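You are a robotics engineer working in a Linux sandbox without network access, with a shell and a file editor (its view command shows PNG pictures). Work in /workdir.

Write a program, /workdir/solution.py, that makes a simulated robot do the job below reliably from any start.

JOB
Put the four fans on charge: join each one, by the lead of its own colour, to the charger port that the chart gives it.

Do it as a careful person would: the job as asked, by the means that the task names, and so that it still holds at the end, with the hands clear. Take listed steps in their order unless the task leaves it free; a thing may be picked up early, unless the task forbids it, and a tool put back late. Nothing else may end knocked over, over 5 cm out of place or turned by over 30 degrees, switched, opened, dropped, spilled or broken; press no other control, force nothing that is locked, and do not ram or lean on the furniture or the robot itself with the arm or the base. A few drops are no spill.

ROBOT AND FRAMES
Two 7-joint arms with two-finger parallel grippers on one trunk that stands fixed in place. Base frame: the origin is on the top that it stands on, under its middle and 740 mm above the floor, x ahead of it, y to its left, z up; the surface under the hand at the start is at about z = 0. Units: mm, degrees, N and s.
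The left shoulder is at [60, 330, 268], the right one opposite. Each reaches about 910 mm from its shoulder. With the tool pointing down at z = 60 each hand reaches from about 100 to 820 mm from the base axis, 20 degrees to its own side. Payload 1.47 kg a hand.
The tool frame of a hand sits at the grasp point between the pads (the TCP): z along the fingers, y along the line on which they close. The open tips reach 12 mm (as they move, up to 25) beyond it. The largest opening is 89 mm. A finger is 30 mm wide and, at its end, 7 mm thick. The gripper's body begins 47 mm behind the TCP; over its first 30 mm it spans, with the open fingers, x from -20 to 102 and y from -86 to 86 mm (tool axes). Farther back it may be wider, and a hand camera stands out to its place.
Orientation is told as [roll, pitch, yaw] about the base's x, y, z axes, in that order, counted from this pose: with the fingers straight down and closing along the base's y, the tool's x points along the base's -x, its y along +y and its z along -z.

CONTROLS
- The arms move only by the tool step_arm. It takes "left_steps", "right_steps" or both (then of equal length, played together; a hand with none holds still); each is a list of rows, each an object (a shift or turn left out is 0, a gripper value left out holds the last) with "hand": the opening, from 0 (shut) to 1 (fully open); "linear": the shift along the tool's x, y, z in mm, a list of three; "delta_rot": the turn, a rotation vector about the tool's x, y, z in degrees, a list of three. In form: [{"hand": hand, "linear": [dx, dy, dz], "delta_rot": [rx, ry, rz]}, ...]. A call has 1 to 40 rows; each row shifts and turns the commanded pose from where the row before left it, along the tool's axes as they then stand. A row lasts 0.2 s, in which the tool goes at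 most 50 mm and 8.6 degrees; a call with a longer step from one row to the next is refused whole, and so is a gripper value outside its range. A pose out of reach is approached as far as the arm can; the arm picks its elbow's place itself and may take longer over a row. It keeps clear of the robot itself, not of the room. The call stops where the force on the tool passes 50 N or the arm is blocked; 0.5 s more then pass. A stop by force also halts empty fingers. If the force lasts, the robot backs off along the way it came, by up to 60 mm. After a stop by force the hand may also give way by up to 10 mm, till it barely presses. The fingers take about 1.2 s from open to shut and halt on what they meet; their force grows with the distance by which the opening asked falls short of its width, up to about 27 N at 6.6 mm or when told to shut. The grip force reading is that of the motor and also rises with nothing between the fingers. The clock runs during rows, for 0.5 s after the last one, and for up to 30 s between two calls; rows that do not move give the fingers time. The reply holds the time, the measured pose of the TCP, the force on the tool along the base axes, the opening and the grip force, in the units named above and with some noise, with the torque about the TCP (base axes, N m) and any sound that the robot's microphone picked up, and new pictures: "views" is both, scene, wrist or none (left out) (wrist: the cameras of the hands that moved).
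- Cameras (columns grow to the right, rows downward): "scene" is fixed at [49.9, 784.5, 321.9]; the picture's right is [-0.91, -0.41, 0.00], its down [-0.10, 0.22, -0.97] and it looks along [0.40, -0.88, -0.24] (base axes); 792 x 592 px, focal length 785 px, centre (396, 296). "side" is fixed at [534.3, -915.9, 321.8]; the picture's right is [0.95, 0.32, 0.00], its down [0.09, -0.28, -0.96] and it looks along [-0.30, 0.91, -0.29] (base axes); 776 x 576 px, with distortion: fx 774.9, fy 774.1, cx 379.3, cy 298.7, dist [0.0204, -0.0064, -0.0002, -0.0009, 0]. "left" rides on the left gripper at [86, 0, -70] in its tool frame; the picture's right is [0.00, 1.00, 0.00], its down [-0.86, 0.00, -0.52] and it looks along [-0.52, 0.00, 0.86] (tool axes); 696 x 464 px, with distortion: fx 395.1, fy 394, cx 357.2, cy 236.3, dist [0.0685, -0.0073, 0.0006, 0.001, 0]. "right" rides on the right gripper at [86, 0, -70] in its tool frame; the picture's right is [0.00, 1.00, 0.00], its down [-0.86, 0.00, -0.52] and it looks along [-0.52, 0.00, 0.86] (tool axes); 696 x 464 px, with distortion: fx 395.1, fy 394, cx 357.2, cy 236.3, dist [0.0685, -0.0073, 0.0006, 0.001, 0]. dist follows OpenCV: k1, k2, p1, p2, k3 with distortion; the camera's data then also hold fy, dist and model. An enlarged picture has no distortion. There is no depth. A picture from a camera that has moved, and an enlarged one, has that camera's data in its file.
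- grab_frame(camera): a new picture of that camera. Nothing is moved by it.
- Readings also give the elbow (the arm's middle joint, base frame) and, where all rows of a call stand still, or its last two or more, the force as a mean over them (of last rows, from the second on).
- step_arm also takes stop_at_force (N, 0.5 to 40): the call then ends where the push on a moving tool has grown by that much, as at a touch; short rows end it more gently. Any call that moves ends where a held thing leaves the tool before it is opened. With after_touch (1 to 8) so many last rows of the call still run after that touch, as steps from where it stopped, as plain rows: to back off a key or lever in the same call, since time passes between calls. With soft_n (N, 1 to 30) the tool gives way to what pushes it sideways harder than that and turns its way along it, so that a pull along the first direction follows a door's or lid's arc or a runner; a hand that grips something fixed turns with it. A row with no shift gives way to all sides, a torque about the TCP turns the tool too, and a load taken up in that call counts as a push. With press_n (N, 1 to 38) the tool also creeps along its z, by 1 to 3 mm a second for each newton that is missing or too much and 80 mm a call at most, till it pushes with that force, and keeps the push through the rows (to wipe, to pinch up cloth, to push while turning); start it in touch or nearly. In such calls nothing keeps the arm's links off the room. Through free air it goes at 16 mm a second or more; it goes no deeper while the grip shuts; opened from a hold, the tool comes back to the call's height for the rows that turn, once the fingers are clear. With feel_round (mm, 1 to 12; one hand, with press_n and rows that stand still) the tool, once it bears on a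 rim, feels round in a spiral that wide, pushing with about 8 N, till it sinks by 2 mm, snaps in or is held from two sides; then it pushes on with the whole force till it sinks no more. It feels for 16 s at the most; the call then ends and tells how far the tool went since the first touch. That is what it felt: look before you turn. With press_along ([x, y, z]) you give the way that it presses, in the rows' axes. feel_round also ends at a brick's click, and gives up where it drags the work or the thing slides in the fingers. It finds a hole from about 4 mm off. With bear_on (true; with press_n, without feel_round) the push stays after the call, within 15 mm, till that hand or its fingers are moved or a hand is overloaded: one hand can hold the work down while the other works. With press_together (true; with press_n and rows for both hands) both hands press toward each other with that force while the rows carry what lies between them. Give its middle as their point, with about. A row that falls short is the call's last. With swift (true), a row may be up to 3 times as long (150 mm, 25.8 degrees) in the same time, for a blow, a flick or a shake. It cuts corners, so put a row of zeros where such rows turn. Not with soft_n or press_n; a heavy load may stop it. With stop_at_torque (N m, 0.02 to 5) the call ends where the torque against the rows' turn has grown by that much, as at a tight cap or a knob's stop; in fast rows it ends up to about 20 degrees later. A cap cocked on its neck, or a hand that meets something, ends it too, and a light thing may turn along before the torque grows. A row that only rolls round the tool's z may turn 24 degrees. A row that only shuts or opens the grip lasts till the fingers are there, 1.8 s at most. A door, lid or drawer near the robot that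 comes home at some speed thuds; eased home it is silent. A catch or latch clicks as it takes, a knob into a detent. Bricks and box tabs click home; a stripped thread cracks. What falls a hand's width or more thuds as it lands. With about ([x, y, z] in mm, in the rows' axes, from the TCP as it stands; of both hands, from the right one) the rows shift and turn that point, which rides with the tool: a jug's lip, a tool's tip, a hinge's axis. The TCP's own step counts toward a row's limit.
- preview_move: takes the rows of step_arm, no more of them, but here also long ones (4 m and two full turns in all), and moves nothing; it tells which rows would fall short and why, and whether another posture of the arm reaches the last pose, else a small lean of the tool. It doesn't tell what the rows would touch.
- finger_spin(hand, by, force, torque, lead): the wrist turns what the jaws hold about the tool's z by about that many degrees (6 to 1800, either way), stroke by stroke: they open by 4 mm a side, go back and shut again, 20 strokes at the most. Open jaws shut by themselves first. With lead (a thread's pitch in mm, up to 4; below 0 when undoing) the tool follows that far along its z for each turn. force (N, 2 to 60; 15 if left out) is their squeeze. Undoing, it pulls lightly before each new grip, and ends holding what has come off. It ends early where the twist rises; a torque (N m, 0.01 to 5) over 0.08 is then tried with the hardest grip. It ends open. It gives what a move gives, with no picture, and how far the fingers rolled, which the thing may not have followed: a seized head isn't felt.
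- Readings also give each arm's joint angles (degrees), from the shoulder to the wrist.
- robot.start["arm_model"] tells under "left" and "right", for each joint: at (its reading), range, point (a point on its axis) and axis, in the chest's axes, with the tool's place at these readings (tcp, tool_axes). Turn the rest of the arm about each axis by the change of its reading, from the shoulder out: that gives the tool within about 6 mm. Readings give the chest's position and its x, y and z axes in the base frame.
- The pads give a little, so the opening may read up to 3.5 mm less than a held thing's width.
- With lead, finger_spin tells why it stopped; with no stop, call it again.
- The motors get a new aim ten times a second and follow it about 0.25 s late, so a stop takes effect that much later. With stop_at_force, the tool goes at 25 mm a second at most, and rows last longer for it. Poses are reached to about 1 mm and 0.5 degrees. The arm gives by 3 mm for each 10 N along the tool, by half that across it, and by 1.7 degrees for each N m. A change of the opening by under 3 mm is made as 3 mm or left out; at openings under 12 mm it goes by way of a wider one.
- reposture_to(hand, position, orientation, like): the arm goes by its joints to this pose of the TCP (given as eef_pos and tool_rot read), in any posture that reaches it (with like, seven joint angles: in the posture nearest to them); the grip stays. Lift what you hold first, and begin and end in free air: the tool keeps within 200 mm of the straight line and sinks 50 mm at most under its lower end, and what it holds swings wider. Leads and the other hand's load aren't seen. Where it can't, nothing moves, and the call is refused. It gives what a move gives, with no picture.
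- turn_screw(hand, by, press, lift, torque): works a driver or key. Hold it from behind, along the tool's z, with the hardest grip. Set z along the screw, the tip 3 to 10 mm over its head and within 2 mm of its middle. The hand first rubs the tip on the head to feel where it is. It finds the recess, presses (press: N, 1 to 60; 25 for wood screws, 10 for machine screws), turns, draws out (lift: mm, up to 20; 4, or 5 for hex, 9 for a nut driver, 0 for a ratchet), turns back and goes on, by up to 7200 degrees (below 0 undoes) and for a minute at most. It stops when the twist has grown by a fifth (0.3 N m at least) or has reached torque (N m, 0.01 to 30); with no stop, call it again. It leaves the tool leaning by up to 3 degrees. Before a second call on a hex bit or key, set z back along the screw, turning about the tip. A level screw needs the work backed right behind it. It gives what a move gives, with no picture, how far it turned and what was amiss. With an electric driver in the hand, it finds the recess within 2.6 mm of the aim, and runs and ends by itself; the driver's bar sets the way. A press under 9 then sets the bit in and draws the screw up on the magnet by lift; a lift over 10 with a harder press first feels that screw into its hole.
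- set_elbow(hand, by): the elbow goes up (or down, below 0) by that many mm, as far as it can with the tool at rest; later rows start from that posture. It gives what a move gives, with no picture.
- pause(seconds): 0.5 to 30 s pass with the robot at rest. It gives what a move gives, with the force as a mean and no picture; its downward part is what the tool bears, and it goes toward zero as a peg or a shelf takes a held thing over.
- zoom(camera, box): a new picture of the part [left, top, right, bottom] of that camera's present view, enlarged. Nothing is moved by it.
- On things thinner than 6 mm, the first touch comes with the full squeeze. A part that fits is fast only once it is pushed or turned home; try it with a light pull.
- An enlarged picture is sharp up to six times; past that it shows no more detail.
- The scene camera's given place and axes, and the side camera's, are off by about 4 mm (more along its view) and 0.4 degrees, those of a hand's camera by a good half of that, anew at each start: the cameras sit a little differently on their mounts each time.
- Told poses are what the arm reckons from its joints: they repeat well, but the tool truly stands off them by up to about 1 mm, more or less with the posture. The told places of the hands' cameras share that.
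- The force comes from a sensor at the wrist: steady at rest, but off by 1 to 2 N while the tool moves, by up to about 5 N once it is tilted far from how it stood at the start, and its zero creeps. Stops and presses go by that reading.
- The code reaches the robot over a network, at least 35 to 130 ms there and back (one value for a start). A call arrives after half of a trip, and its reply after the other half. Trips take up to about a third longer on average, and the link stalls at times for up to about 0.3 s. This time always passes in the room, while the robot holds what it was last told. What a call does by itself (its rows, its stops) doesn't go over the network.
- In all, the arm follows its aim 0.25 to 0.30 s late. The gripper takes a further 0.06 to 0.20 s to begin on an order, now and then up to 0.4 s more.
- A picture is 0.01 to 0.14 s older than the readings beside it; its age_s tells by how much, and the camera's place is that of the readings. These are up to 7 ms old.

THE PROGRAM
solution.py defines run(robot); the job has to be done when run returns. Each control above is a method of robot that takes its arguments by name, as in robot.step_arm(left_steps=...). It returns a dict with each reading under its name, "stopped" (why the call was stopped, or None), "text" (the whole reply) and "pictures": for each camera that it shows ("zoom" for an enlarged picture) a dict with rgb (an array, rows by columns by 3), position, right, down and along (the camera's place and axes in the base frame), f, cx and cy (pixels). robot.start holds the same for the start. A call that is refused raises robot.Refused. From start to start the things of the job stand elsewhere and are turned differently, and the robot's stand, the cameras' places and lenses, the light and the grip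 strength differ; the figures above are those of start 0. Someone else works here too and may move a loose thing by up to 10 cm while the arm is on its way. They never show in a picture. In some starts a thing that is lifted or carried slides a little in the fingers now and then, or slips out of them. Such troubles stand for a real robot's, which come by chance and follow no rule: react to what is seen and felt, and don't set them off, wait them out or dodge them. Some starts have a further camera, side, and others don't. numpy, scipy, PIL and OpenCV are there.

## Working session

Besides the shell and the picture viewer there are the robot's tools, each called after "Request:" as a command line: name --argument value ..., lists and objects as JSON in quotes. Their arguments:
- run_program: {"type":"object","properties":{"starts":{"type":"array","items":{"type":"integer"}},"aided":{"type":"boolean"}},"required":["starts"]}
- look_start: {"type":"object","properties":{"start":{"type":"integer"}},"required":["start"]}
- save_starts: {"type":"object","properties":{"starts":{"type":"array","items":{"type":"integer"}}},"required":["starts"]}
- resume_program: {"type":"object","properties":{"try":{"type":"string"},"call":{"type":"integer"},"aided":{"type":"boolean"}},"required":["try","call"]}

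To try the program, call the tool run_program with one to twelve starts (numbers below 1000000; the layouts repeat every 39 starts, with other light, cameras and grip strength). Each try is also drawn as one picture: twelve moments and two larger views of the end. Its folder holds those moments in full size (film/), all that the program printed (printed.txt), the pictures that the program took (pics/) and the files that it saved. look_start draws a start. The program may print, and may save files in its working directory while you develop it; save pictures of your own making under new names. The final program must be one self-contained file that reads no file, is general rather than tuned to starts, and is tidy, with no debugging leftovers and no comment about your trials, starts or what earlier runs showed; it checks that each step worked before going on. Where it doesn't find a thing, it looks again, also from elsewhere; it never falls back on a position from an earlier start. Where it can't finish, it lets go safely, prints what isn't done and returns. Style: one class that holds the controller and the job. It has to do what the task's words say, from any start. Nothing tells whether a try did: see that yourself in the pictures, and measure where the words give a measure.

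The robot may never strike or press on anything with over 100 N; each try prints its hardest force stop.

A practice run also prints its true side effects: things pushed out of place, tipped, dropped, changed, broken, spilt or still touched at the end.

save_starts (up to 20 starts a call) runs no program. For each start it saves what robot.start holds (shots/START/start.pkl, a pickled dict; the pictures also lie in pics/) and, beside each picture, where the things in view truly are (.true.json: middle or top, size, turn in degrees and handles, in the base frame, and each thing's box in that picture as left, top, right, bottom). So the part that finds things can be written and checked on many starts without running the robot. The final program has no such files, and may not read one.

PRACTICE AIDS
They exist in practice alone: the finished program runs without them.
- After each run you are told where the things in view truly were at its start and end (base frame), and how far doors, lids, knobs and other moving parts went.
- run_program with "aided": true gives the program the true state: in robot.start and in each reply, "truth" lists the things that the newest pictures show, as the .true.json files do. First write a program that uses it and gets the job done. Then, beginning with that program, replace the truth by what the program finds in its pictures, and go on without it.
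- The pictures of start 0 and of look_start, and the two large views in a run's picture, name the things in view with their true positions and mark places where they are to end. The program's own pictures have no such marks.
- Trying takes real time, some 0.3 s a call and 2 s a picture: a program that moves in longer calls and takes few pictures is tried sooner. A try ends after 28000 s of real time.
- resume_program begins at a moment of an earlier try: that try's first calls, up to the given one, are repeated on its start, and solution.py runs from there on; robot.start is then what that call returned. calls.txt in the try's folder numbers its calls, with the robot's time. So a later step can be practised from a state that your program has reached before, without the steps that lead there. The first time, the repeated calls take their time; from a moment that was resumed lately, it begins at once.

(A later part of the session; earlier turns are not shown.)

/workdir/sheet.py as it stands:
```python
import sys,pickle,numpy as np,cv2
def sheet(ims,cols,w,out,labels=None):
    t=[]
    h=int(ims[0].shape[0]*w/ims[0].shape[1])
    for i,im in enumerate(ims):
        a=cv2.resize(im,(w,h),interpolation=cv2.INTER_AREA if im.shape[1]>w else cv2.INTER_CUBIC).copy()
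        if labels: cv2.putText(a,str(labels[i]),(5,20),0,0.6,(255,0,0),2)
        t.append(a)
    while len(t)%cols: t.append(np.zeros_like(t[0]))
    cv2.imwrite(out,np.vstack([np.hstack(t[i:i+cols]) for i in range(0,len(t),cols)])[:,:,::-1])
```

View /workdir/v/o.png

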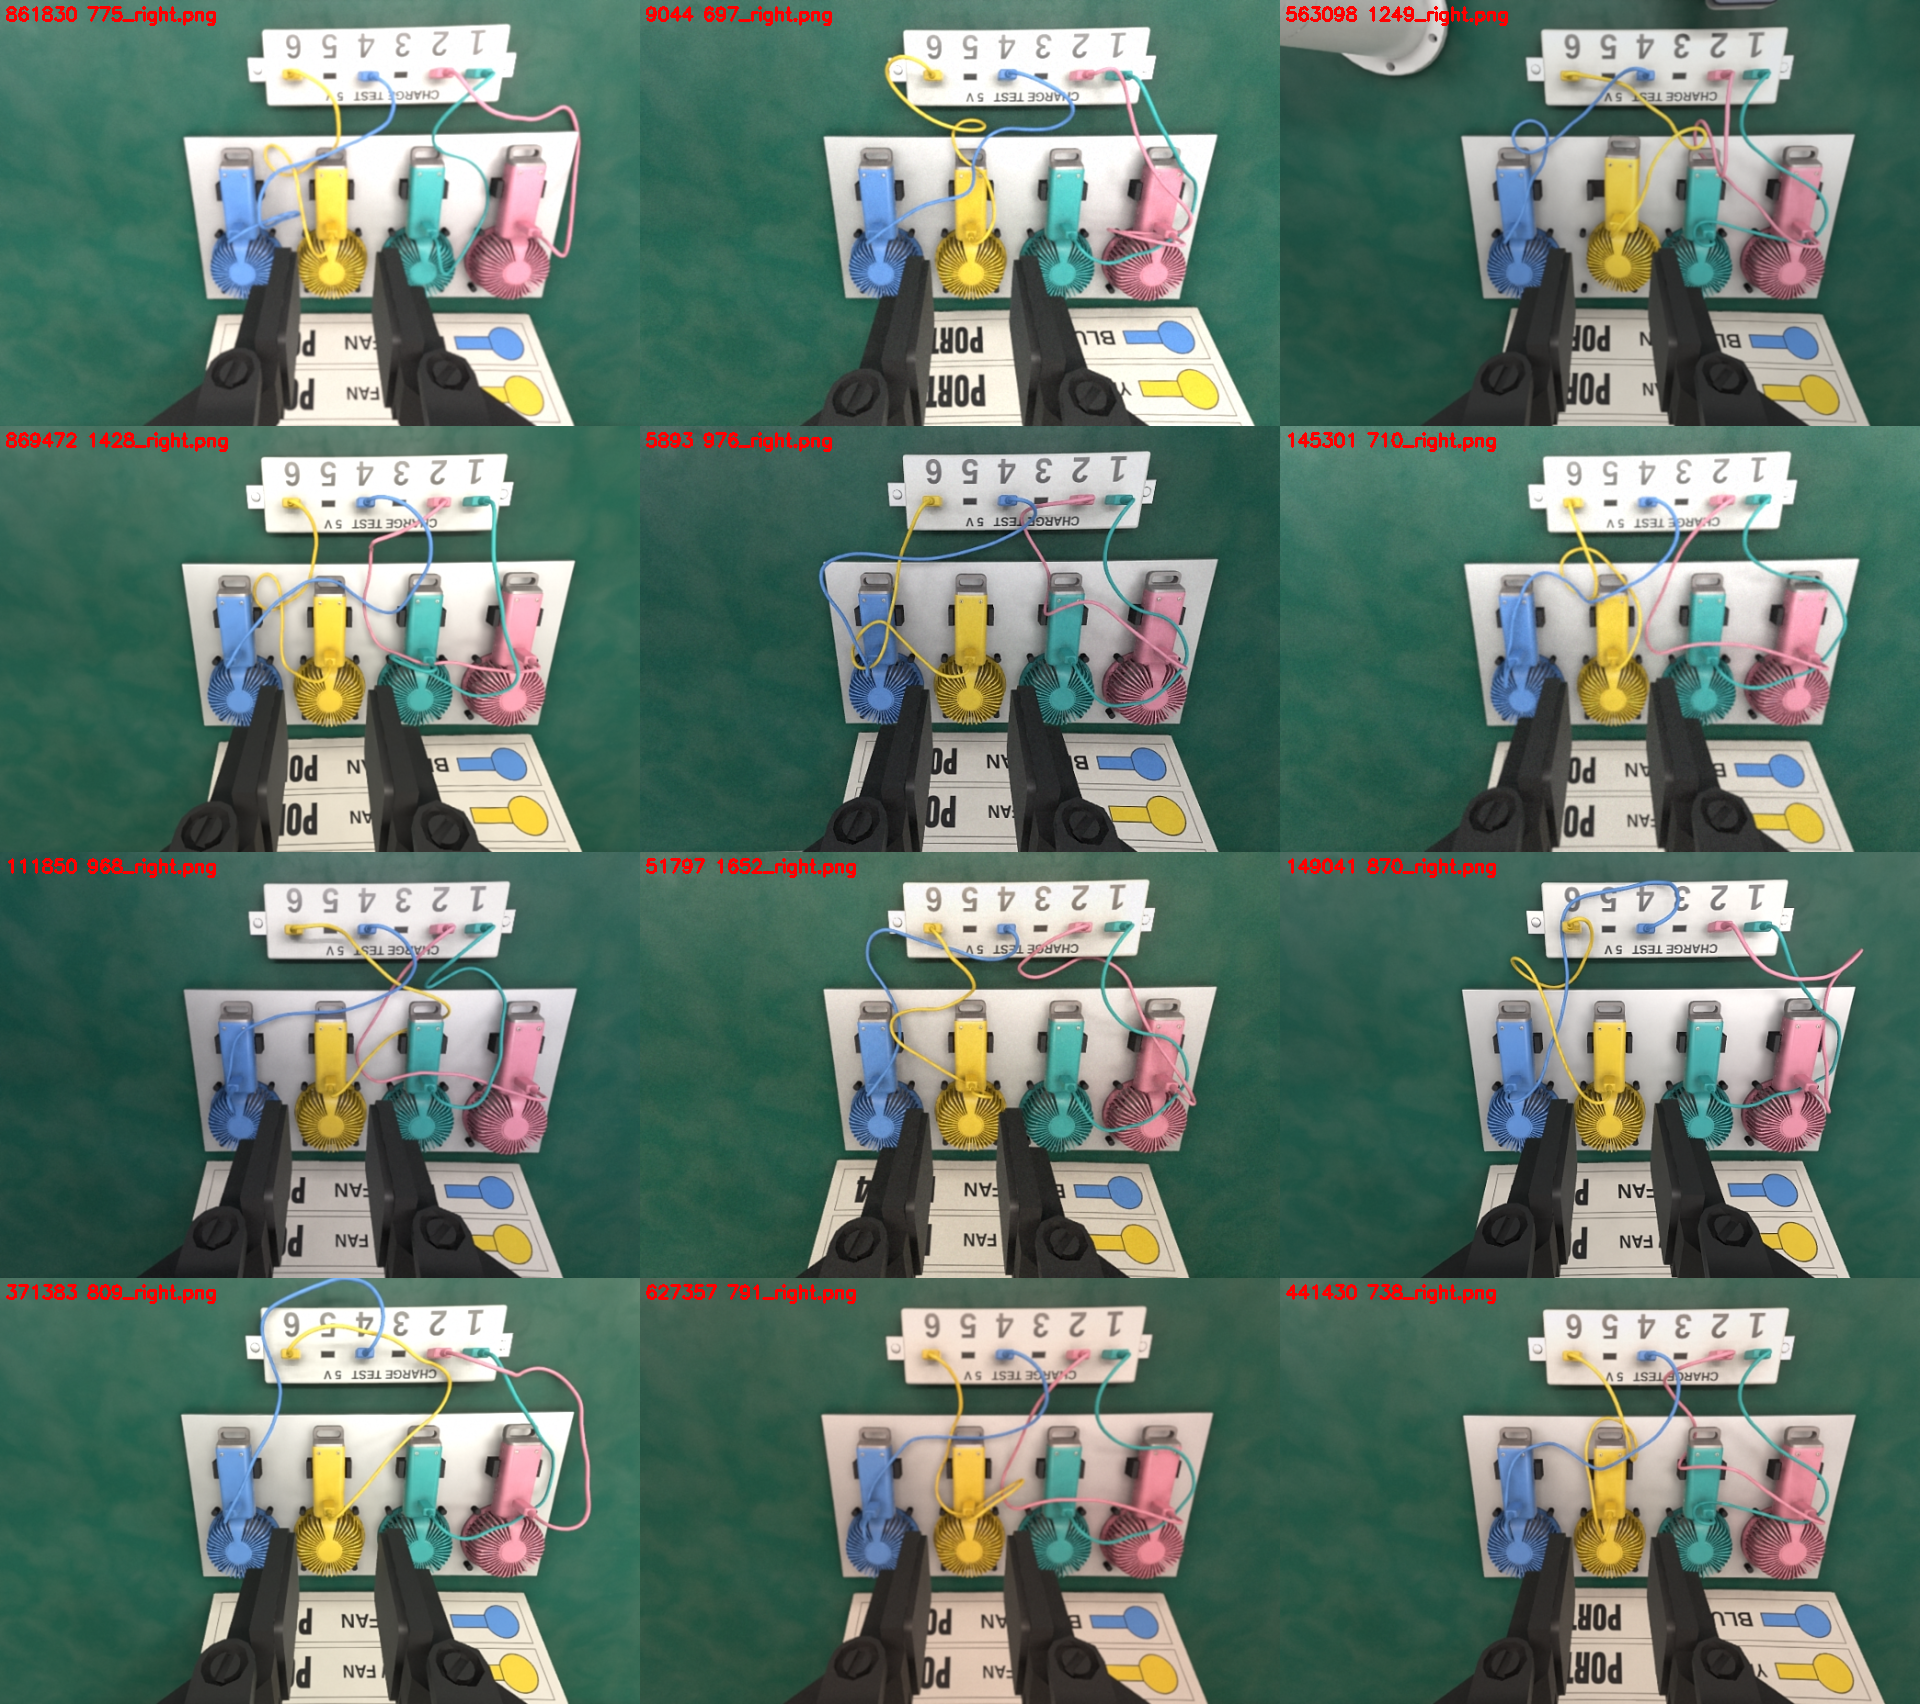

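View /workdir/runs/038_start869472/film.png

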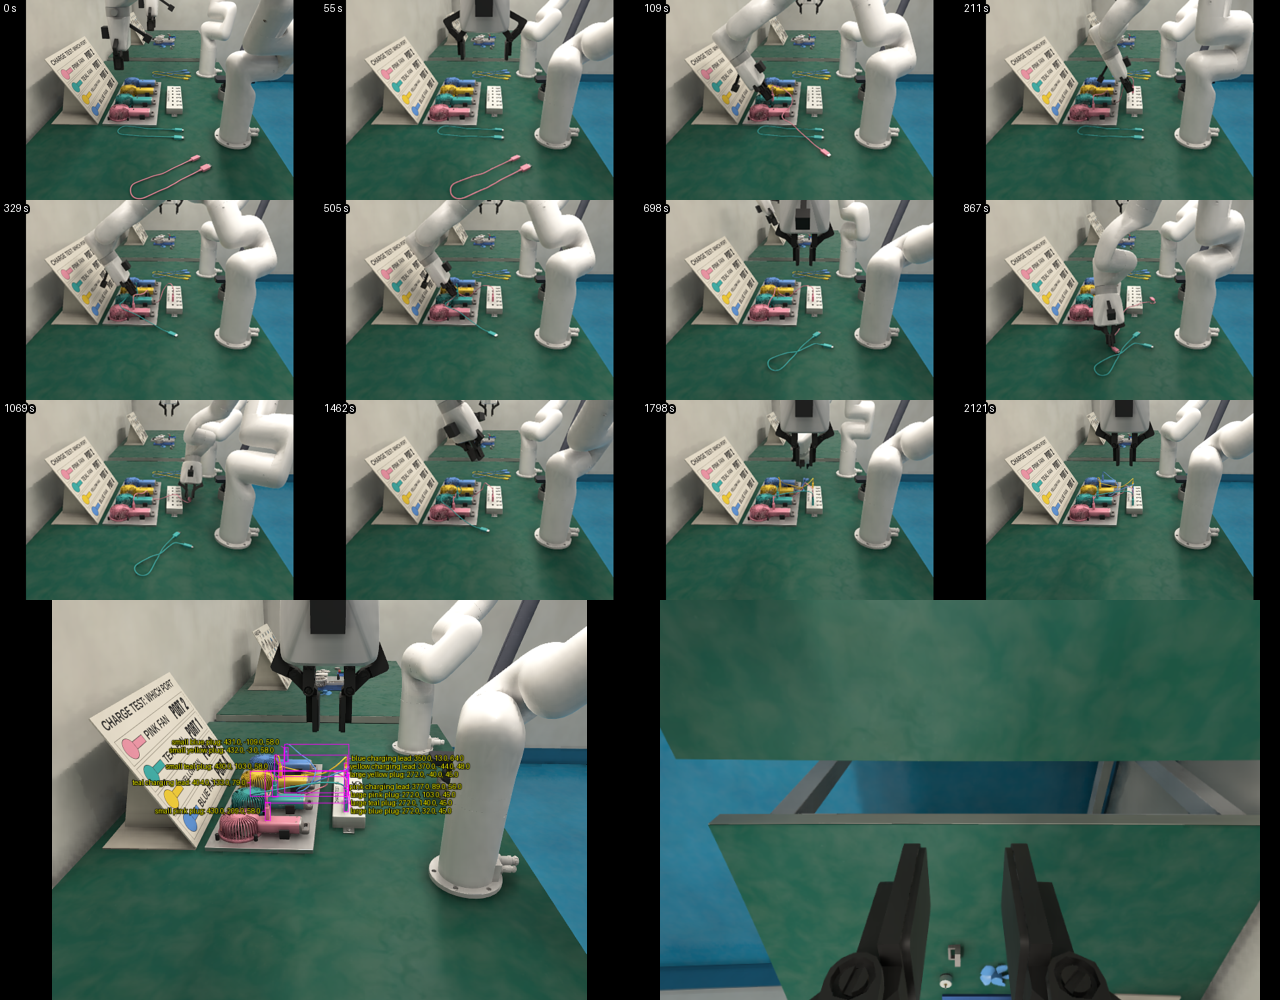

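View /workdir/runs/038_start51797/film.png

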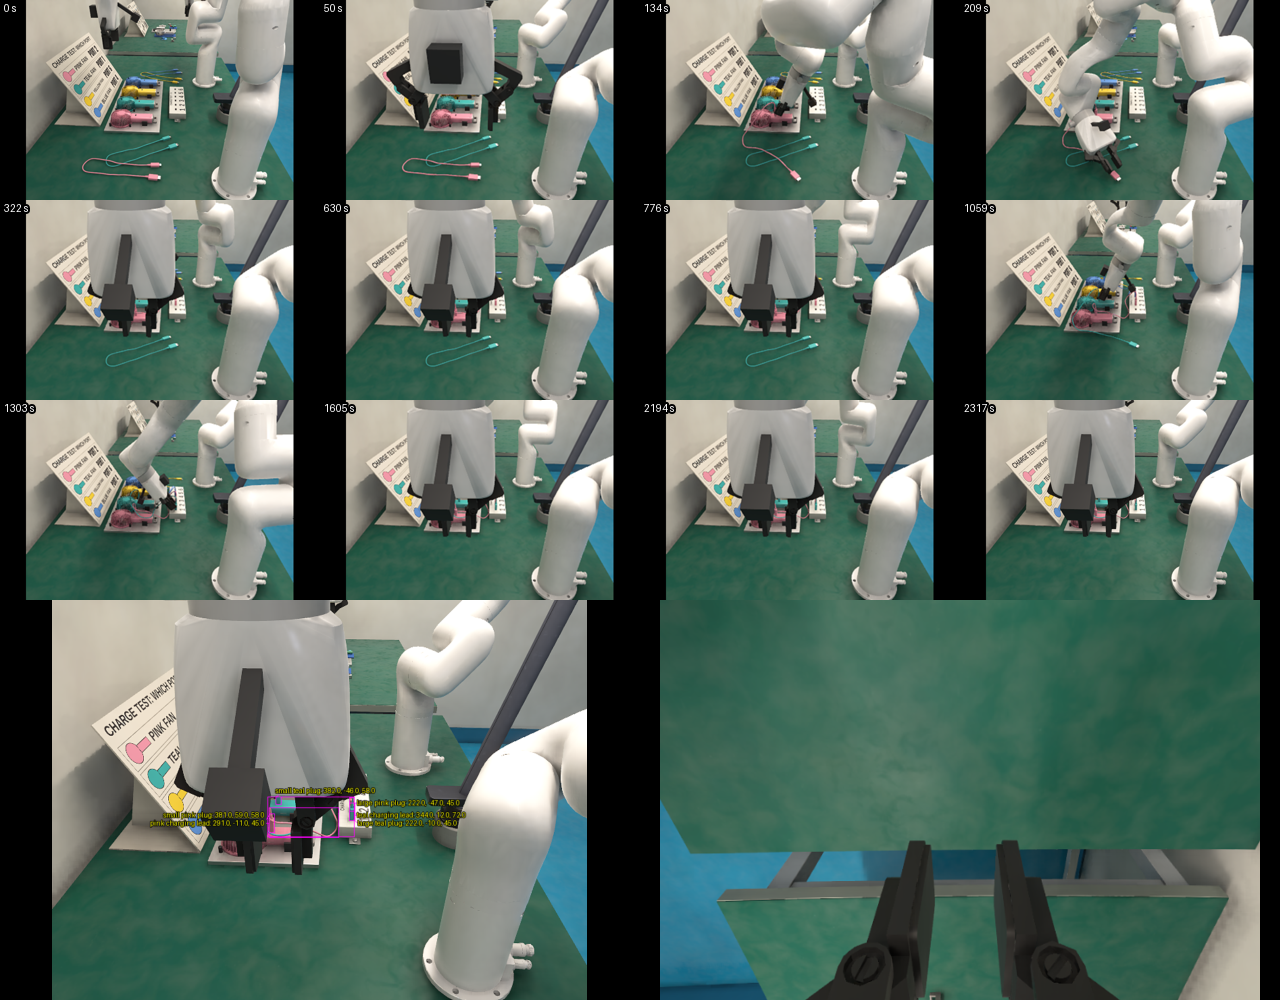

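```bash
cd /workdir && python - <<'E'
import glob,os,numpy as np,cv2
from PIL import Image
from sheet import sheet
def num(f): return int(os.path.basename(f).split('_')[0])
fs=sorted(glob.glob('runs/038_start51797/pics/*.png'),key=num)[-18:]
sheet([np.array(Image.open(f).convert('RGB')) for f in fs],5,380,'v/o.png',[os.path.basename(f) for f in fs])
fs=sorted([f for f in glob.glob('runs/038_start869472/pics/*.png') if 'zoom' not in f],key=num)
fs=[f for f in fs if 200<num(f)<1100][:25]
sheet([np.array(Image.open(f).convert('RGB')) for f in fs],5,380,'v/o2.png',[os.path.basename(f) for f in fs])
E
grep -n -i "chart" solution.py | head -20; wc -l solution.py; grep -n -E "open\(|np\.load|pickle|DEBUG|truth|imread|imwrite" solution.py
```

```text
1:"""Puts four hand fans on charge, each by the lead of its colour, at the port that the chart names.
3:The hand cameras find the fans, the charger, the chart and the plugs. A plug is pinched by its
42:# The chart leans back; its rows are counted up from its foot, their icons left of its middle.
43:CHART_LEAN, CHART_HALF_WIDTH, CHART_LENGTH = np.radians(31.0), 211.0, 310.0
44:CHART_ROWS, ICON_OFFSET, DIGIT_HEIGHT = (51.5, 110.5, 170.0, 229.0), 166.0, 34.0
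580:def chart_axes(heading):
581:    """The axes of a chart that leans back towards the heading: x to the right, y down its face."""
582:    up = level(heading) * np.sin(CHART_LEAN) + UP * np.cos(CHART_LEAN)
600:    """The mask of the last large glyph in a row of the chart and its height over the row's middle."""
613:def read_chart(view, foot, heading):
614:    """The chart near this foot and heading: its true ones and each colour's port; or None."""
618:    axes = chart_axes(heading)
620:        flat, points = rectify(view, foot - axes[:, 1] * CHART_LENGTH / 2, axes, (380, 260), 1.5)
622:        rows = dict(zip(sorted(icons, key=lambda colour: icons[colour].place[2]), CHART_ROWS))
623:        feet = np.array([at_height(view, icons[colour].place, row * np.cos(CHART_LEAN)) + axes[:, 1] * row
629:    middle = corner - axes[:, 1] * np.mean(CHART_ROWS)
632:        axes = chart_axes(heading)
633:        foot = middle + axes @ [ICON_OFFSET, np.mean(CHART_ROWS), 0]
923:def furniture_solids(fans, ports, chart):
924:    """The fans on their tray, the charger, and the chart with all that lies behind it."""
2067 solution.py
1625:    def carry_into_the_open(self):
1643:            spot = self.best_spot() or self.carry_into_the_open() and self.best_spot()
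```

View /workdir/v/o.png

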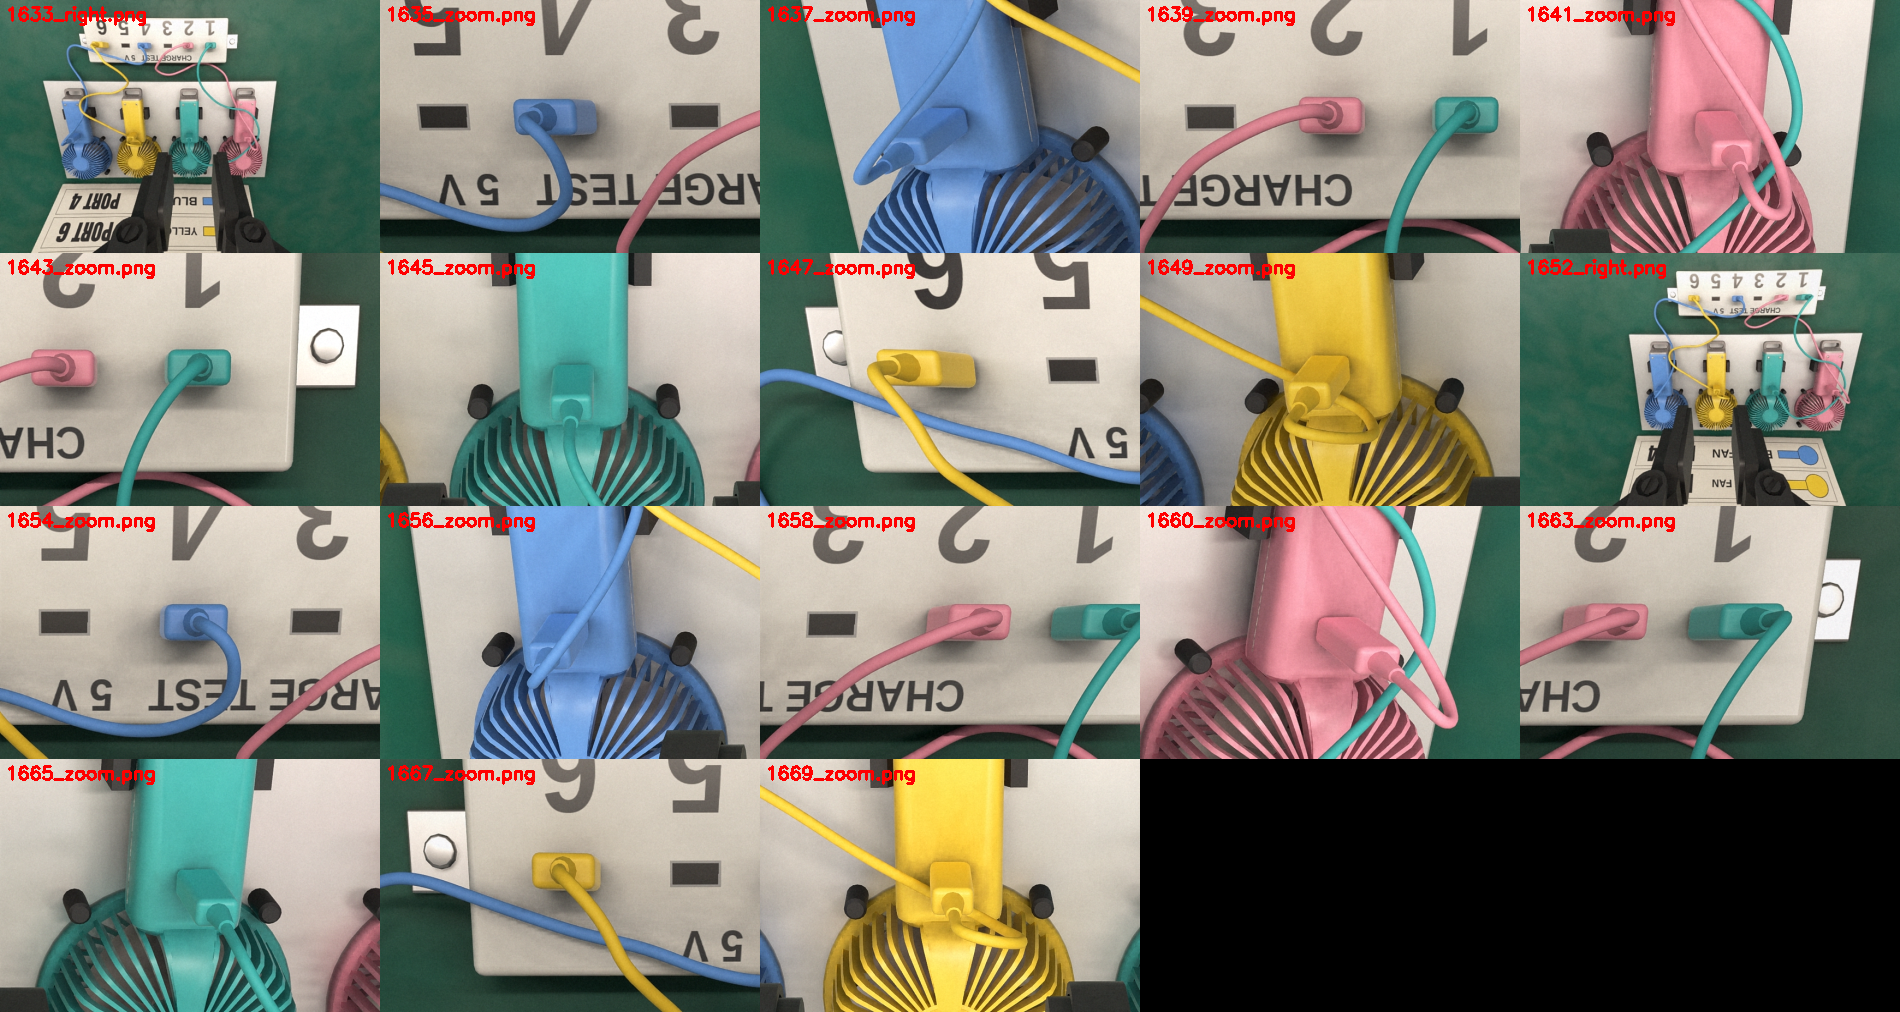

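View /workdir/v/o2.png

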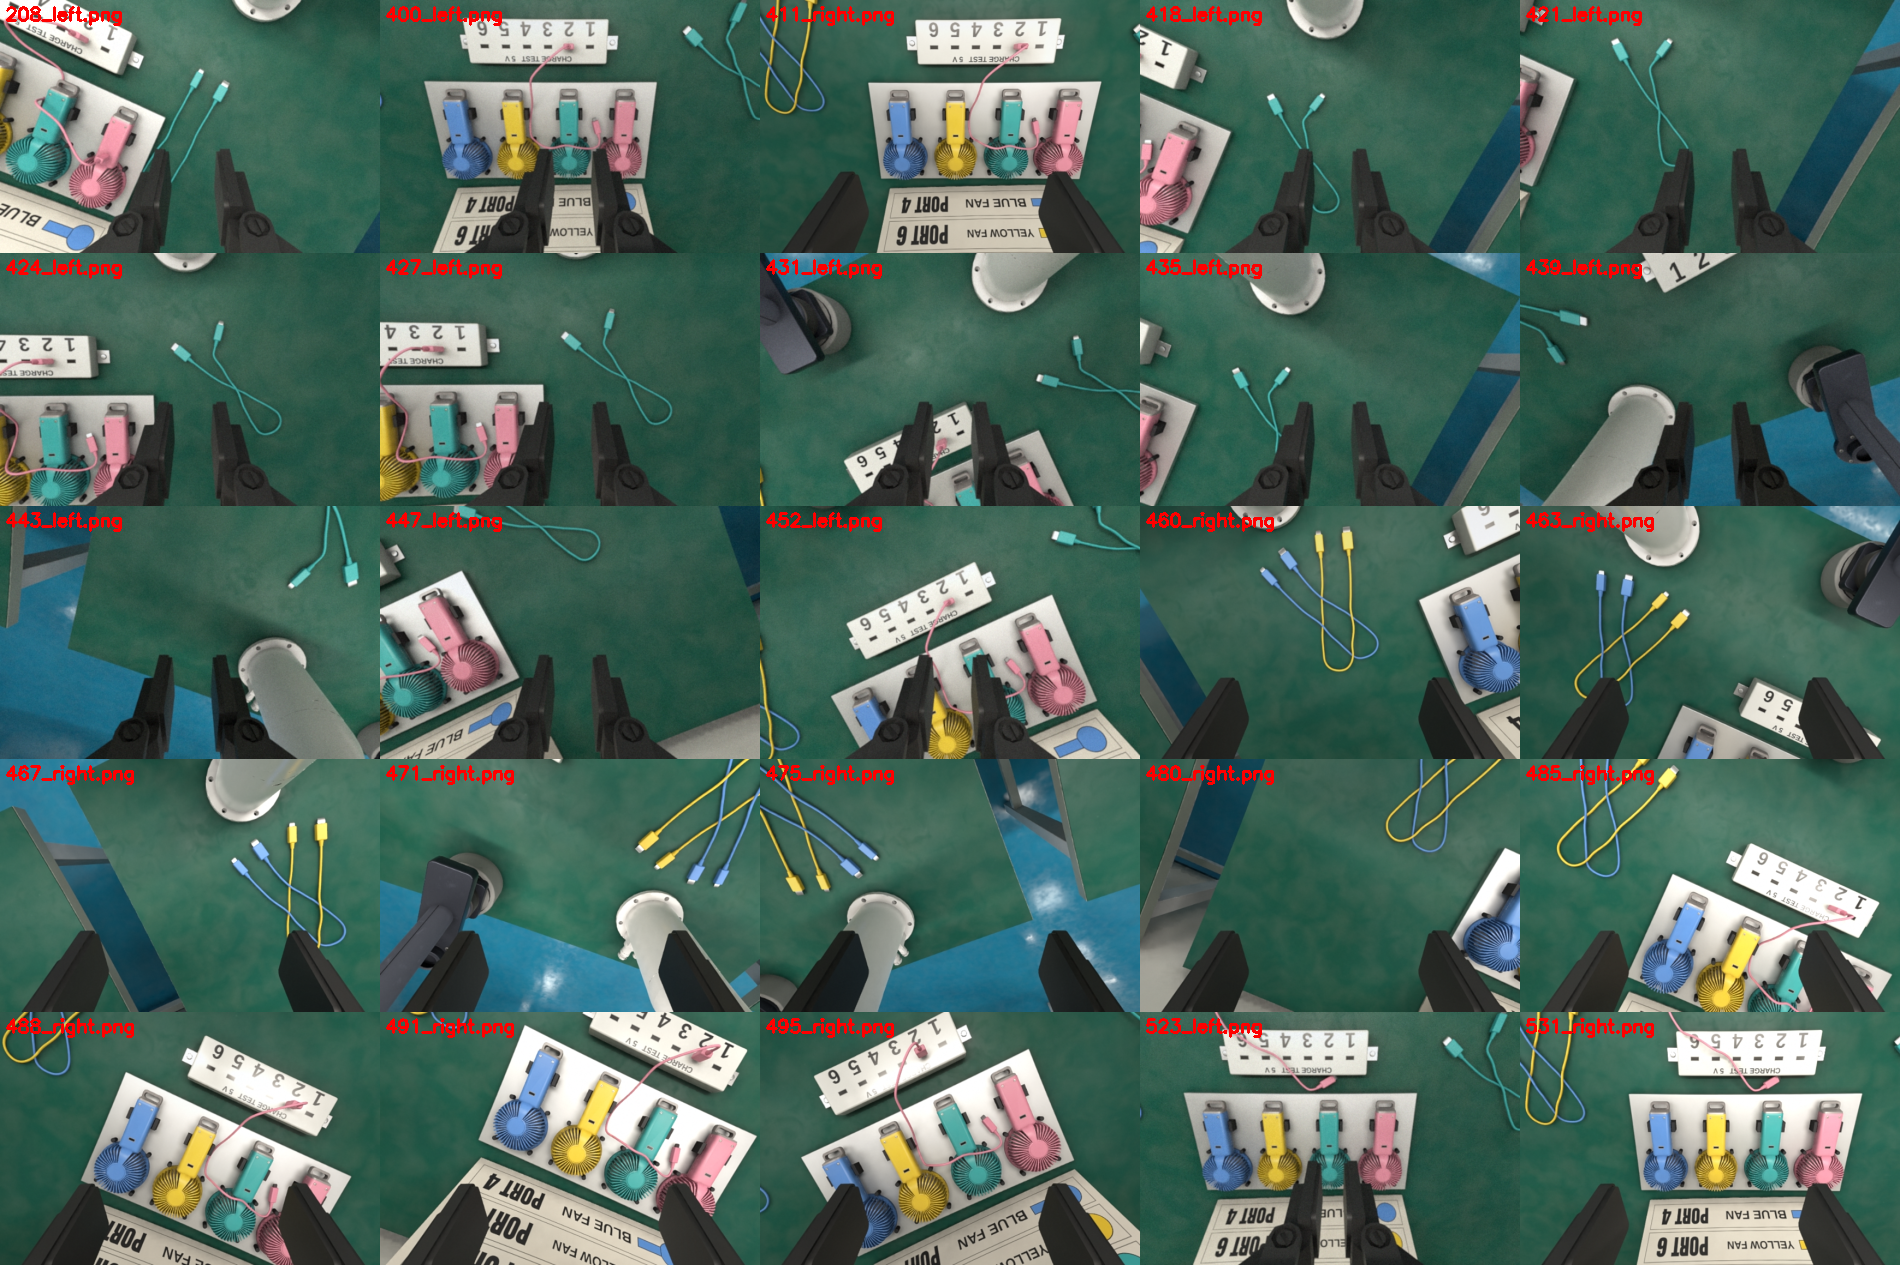

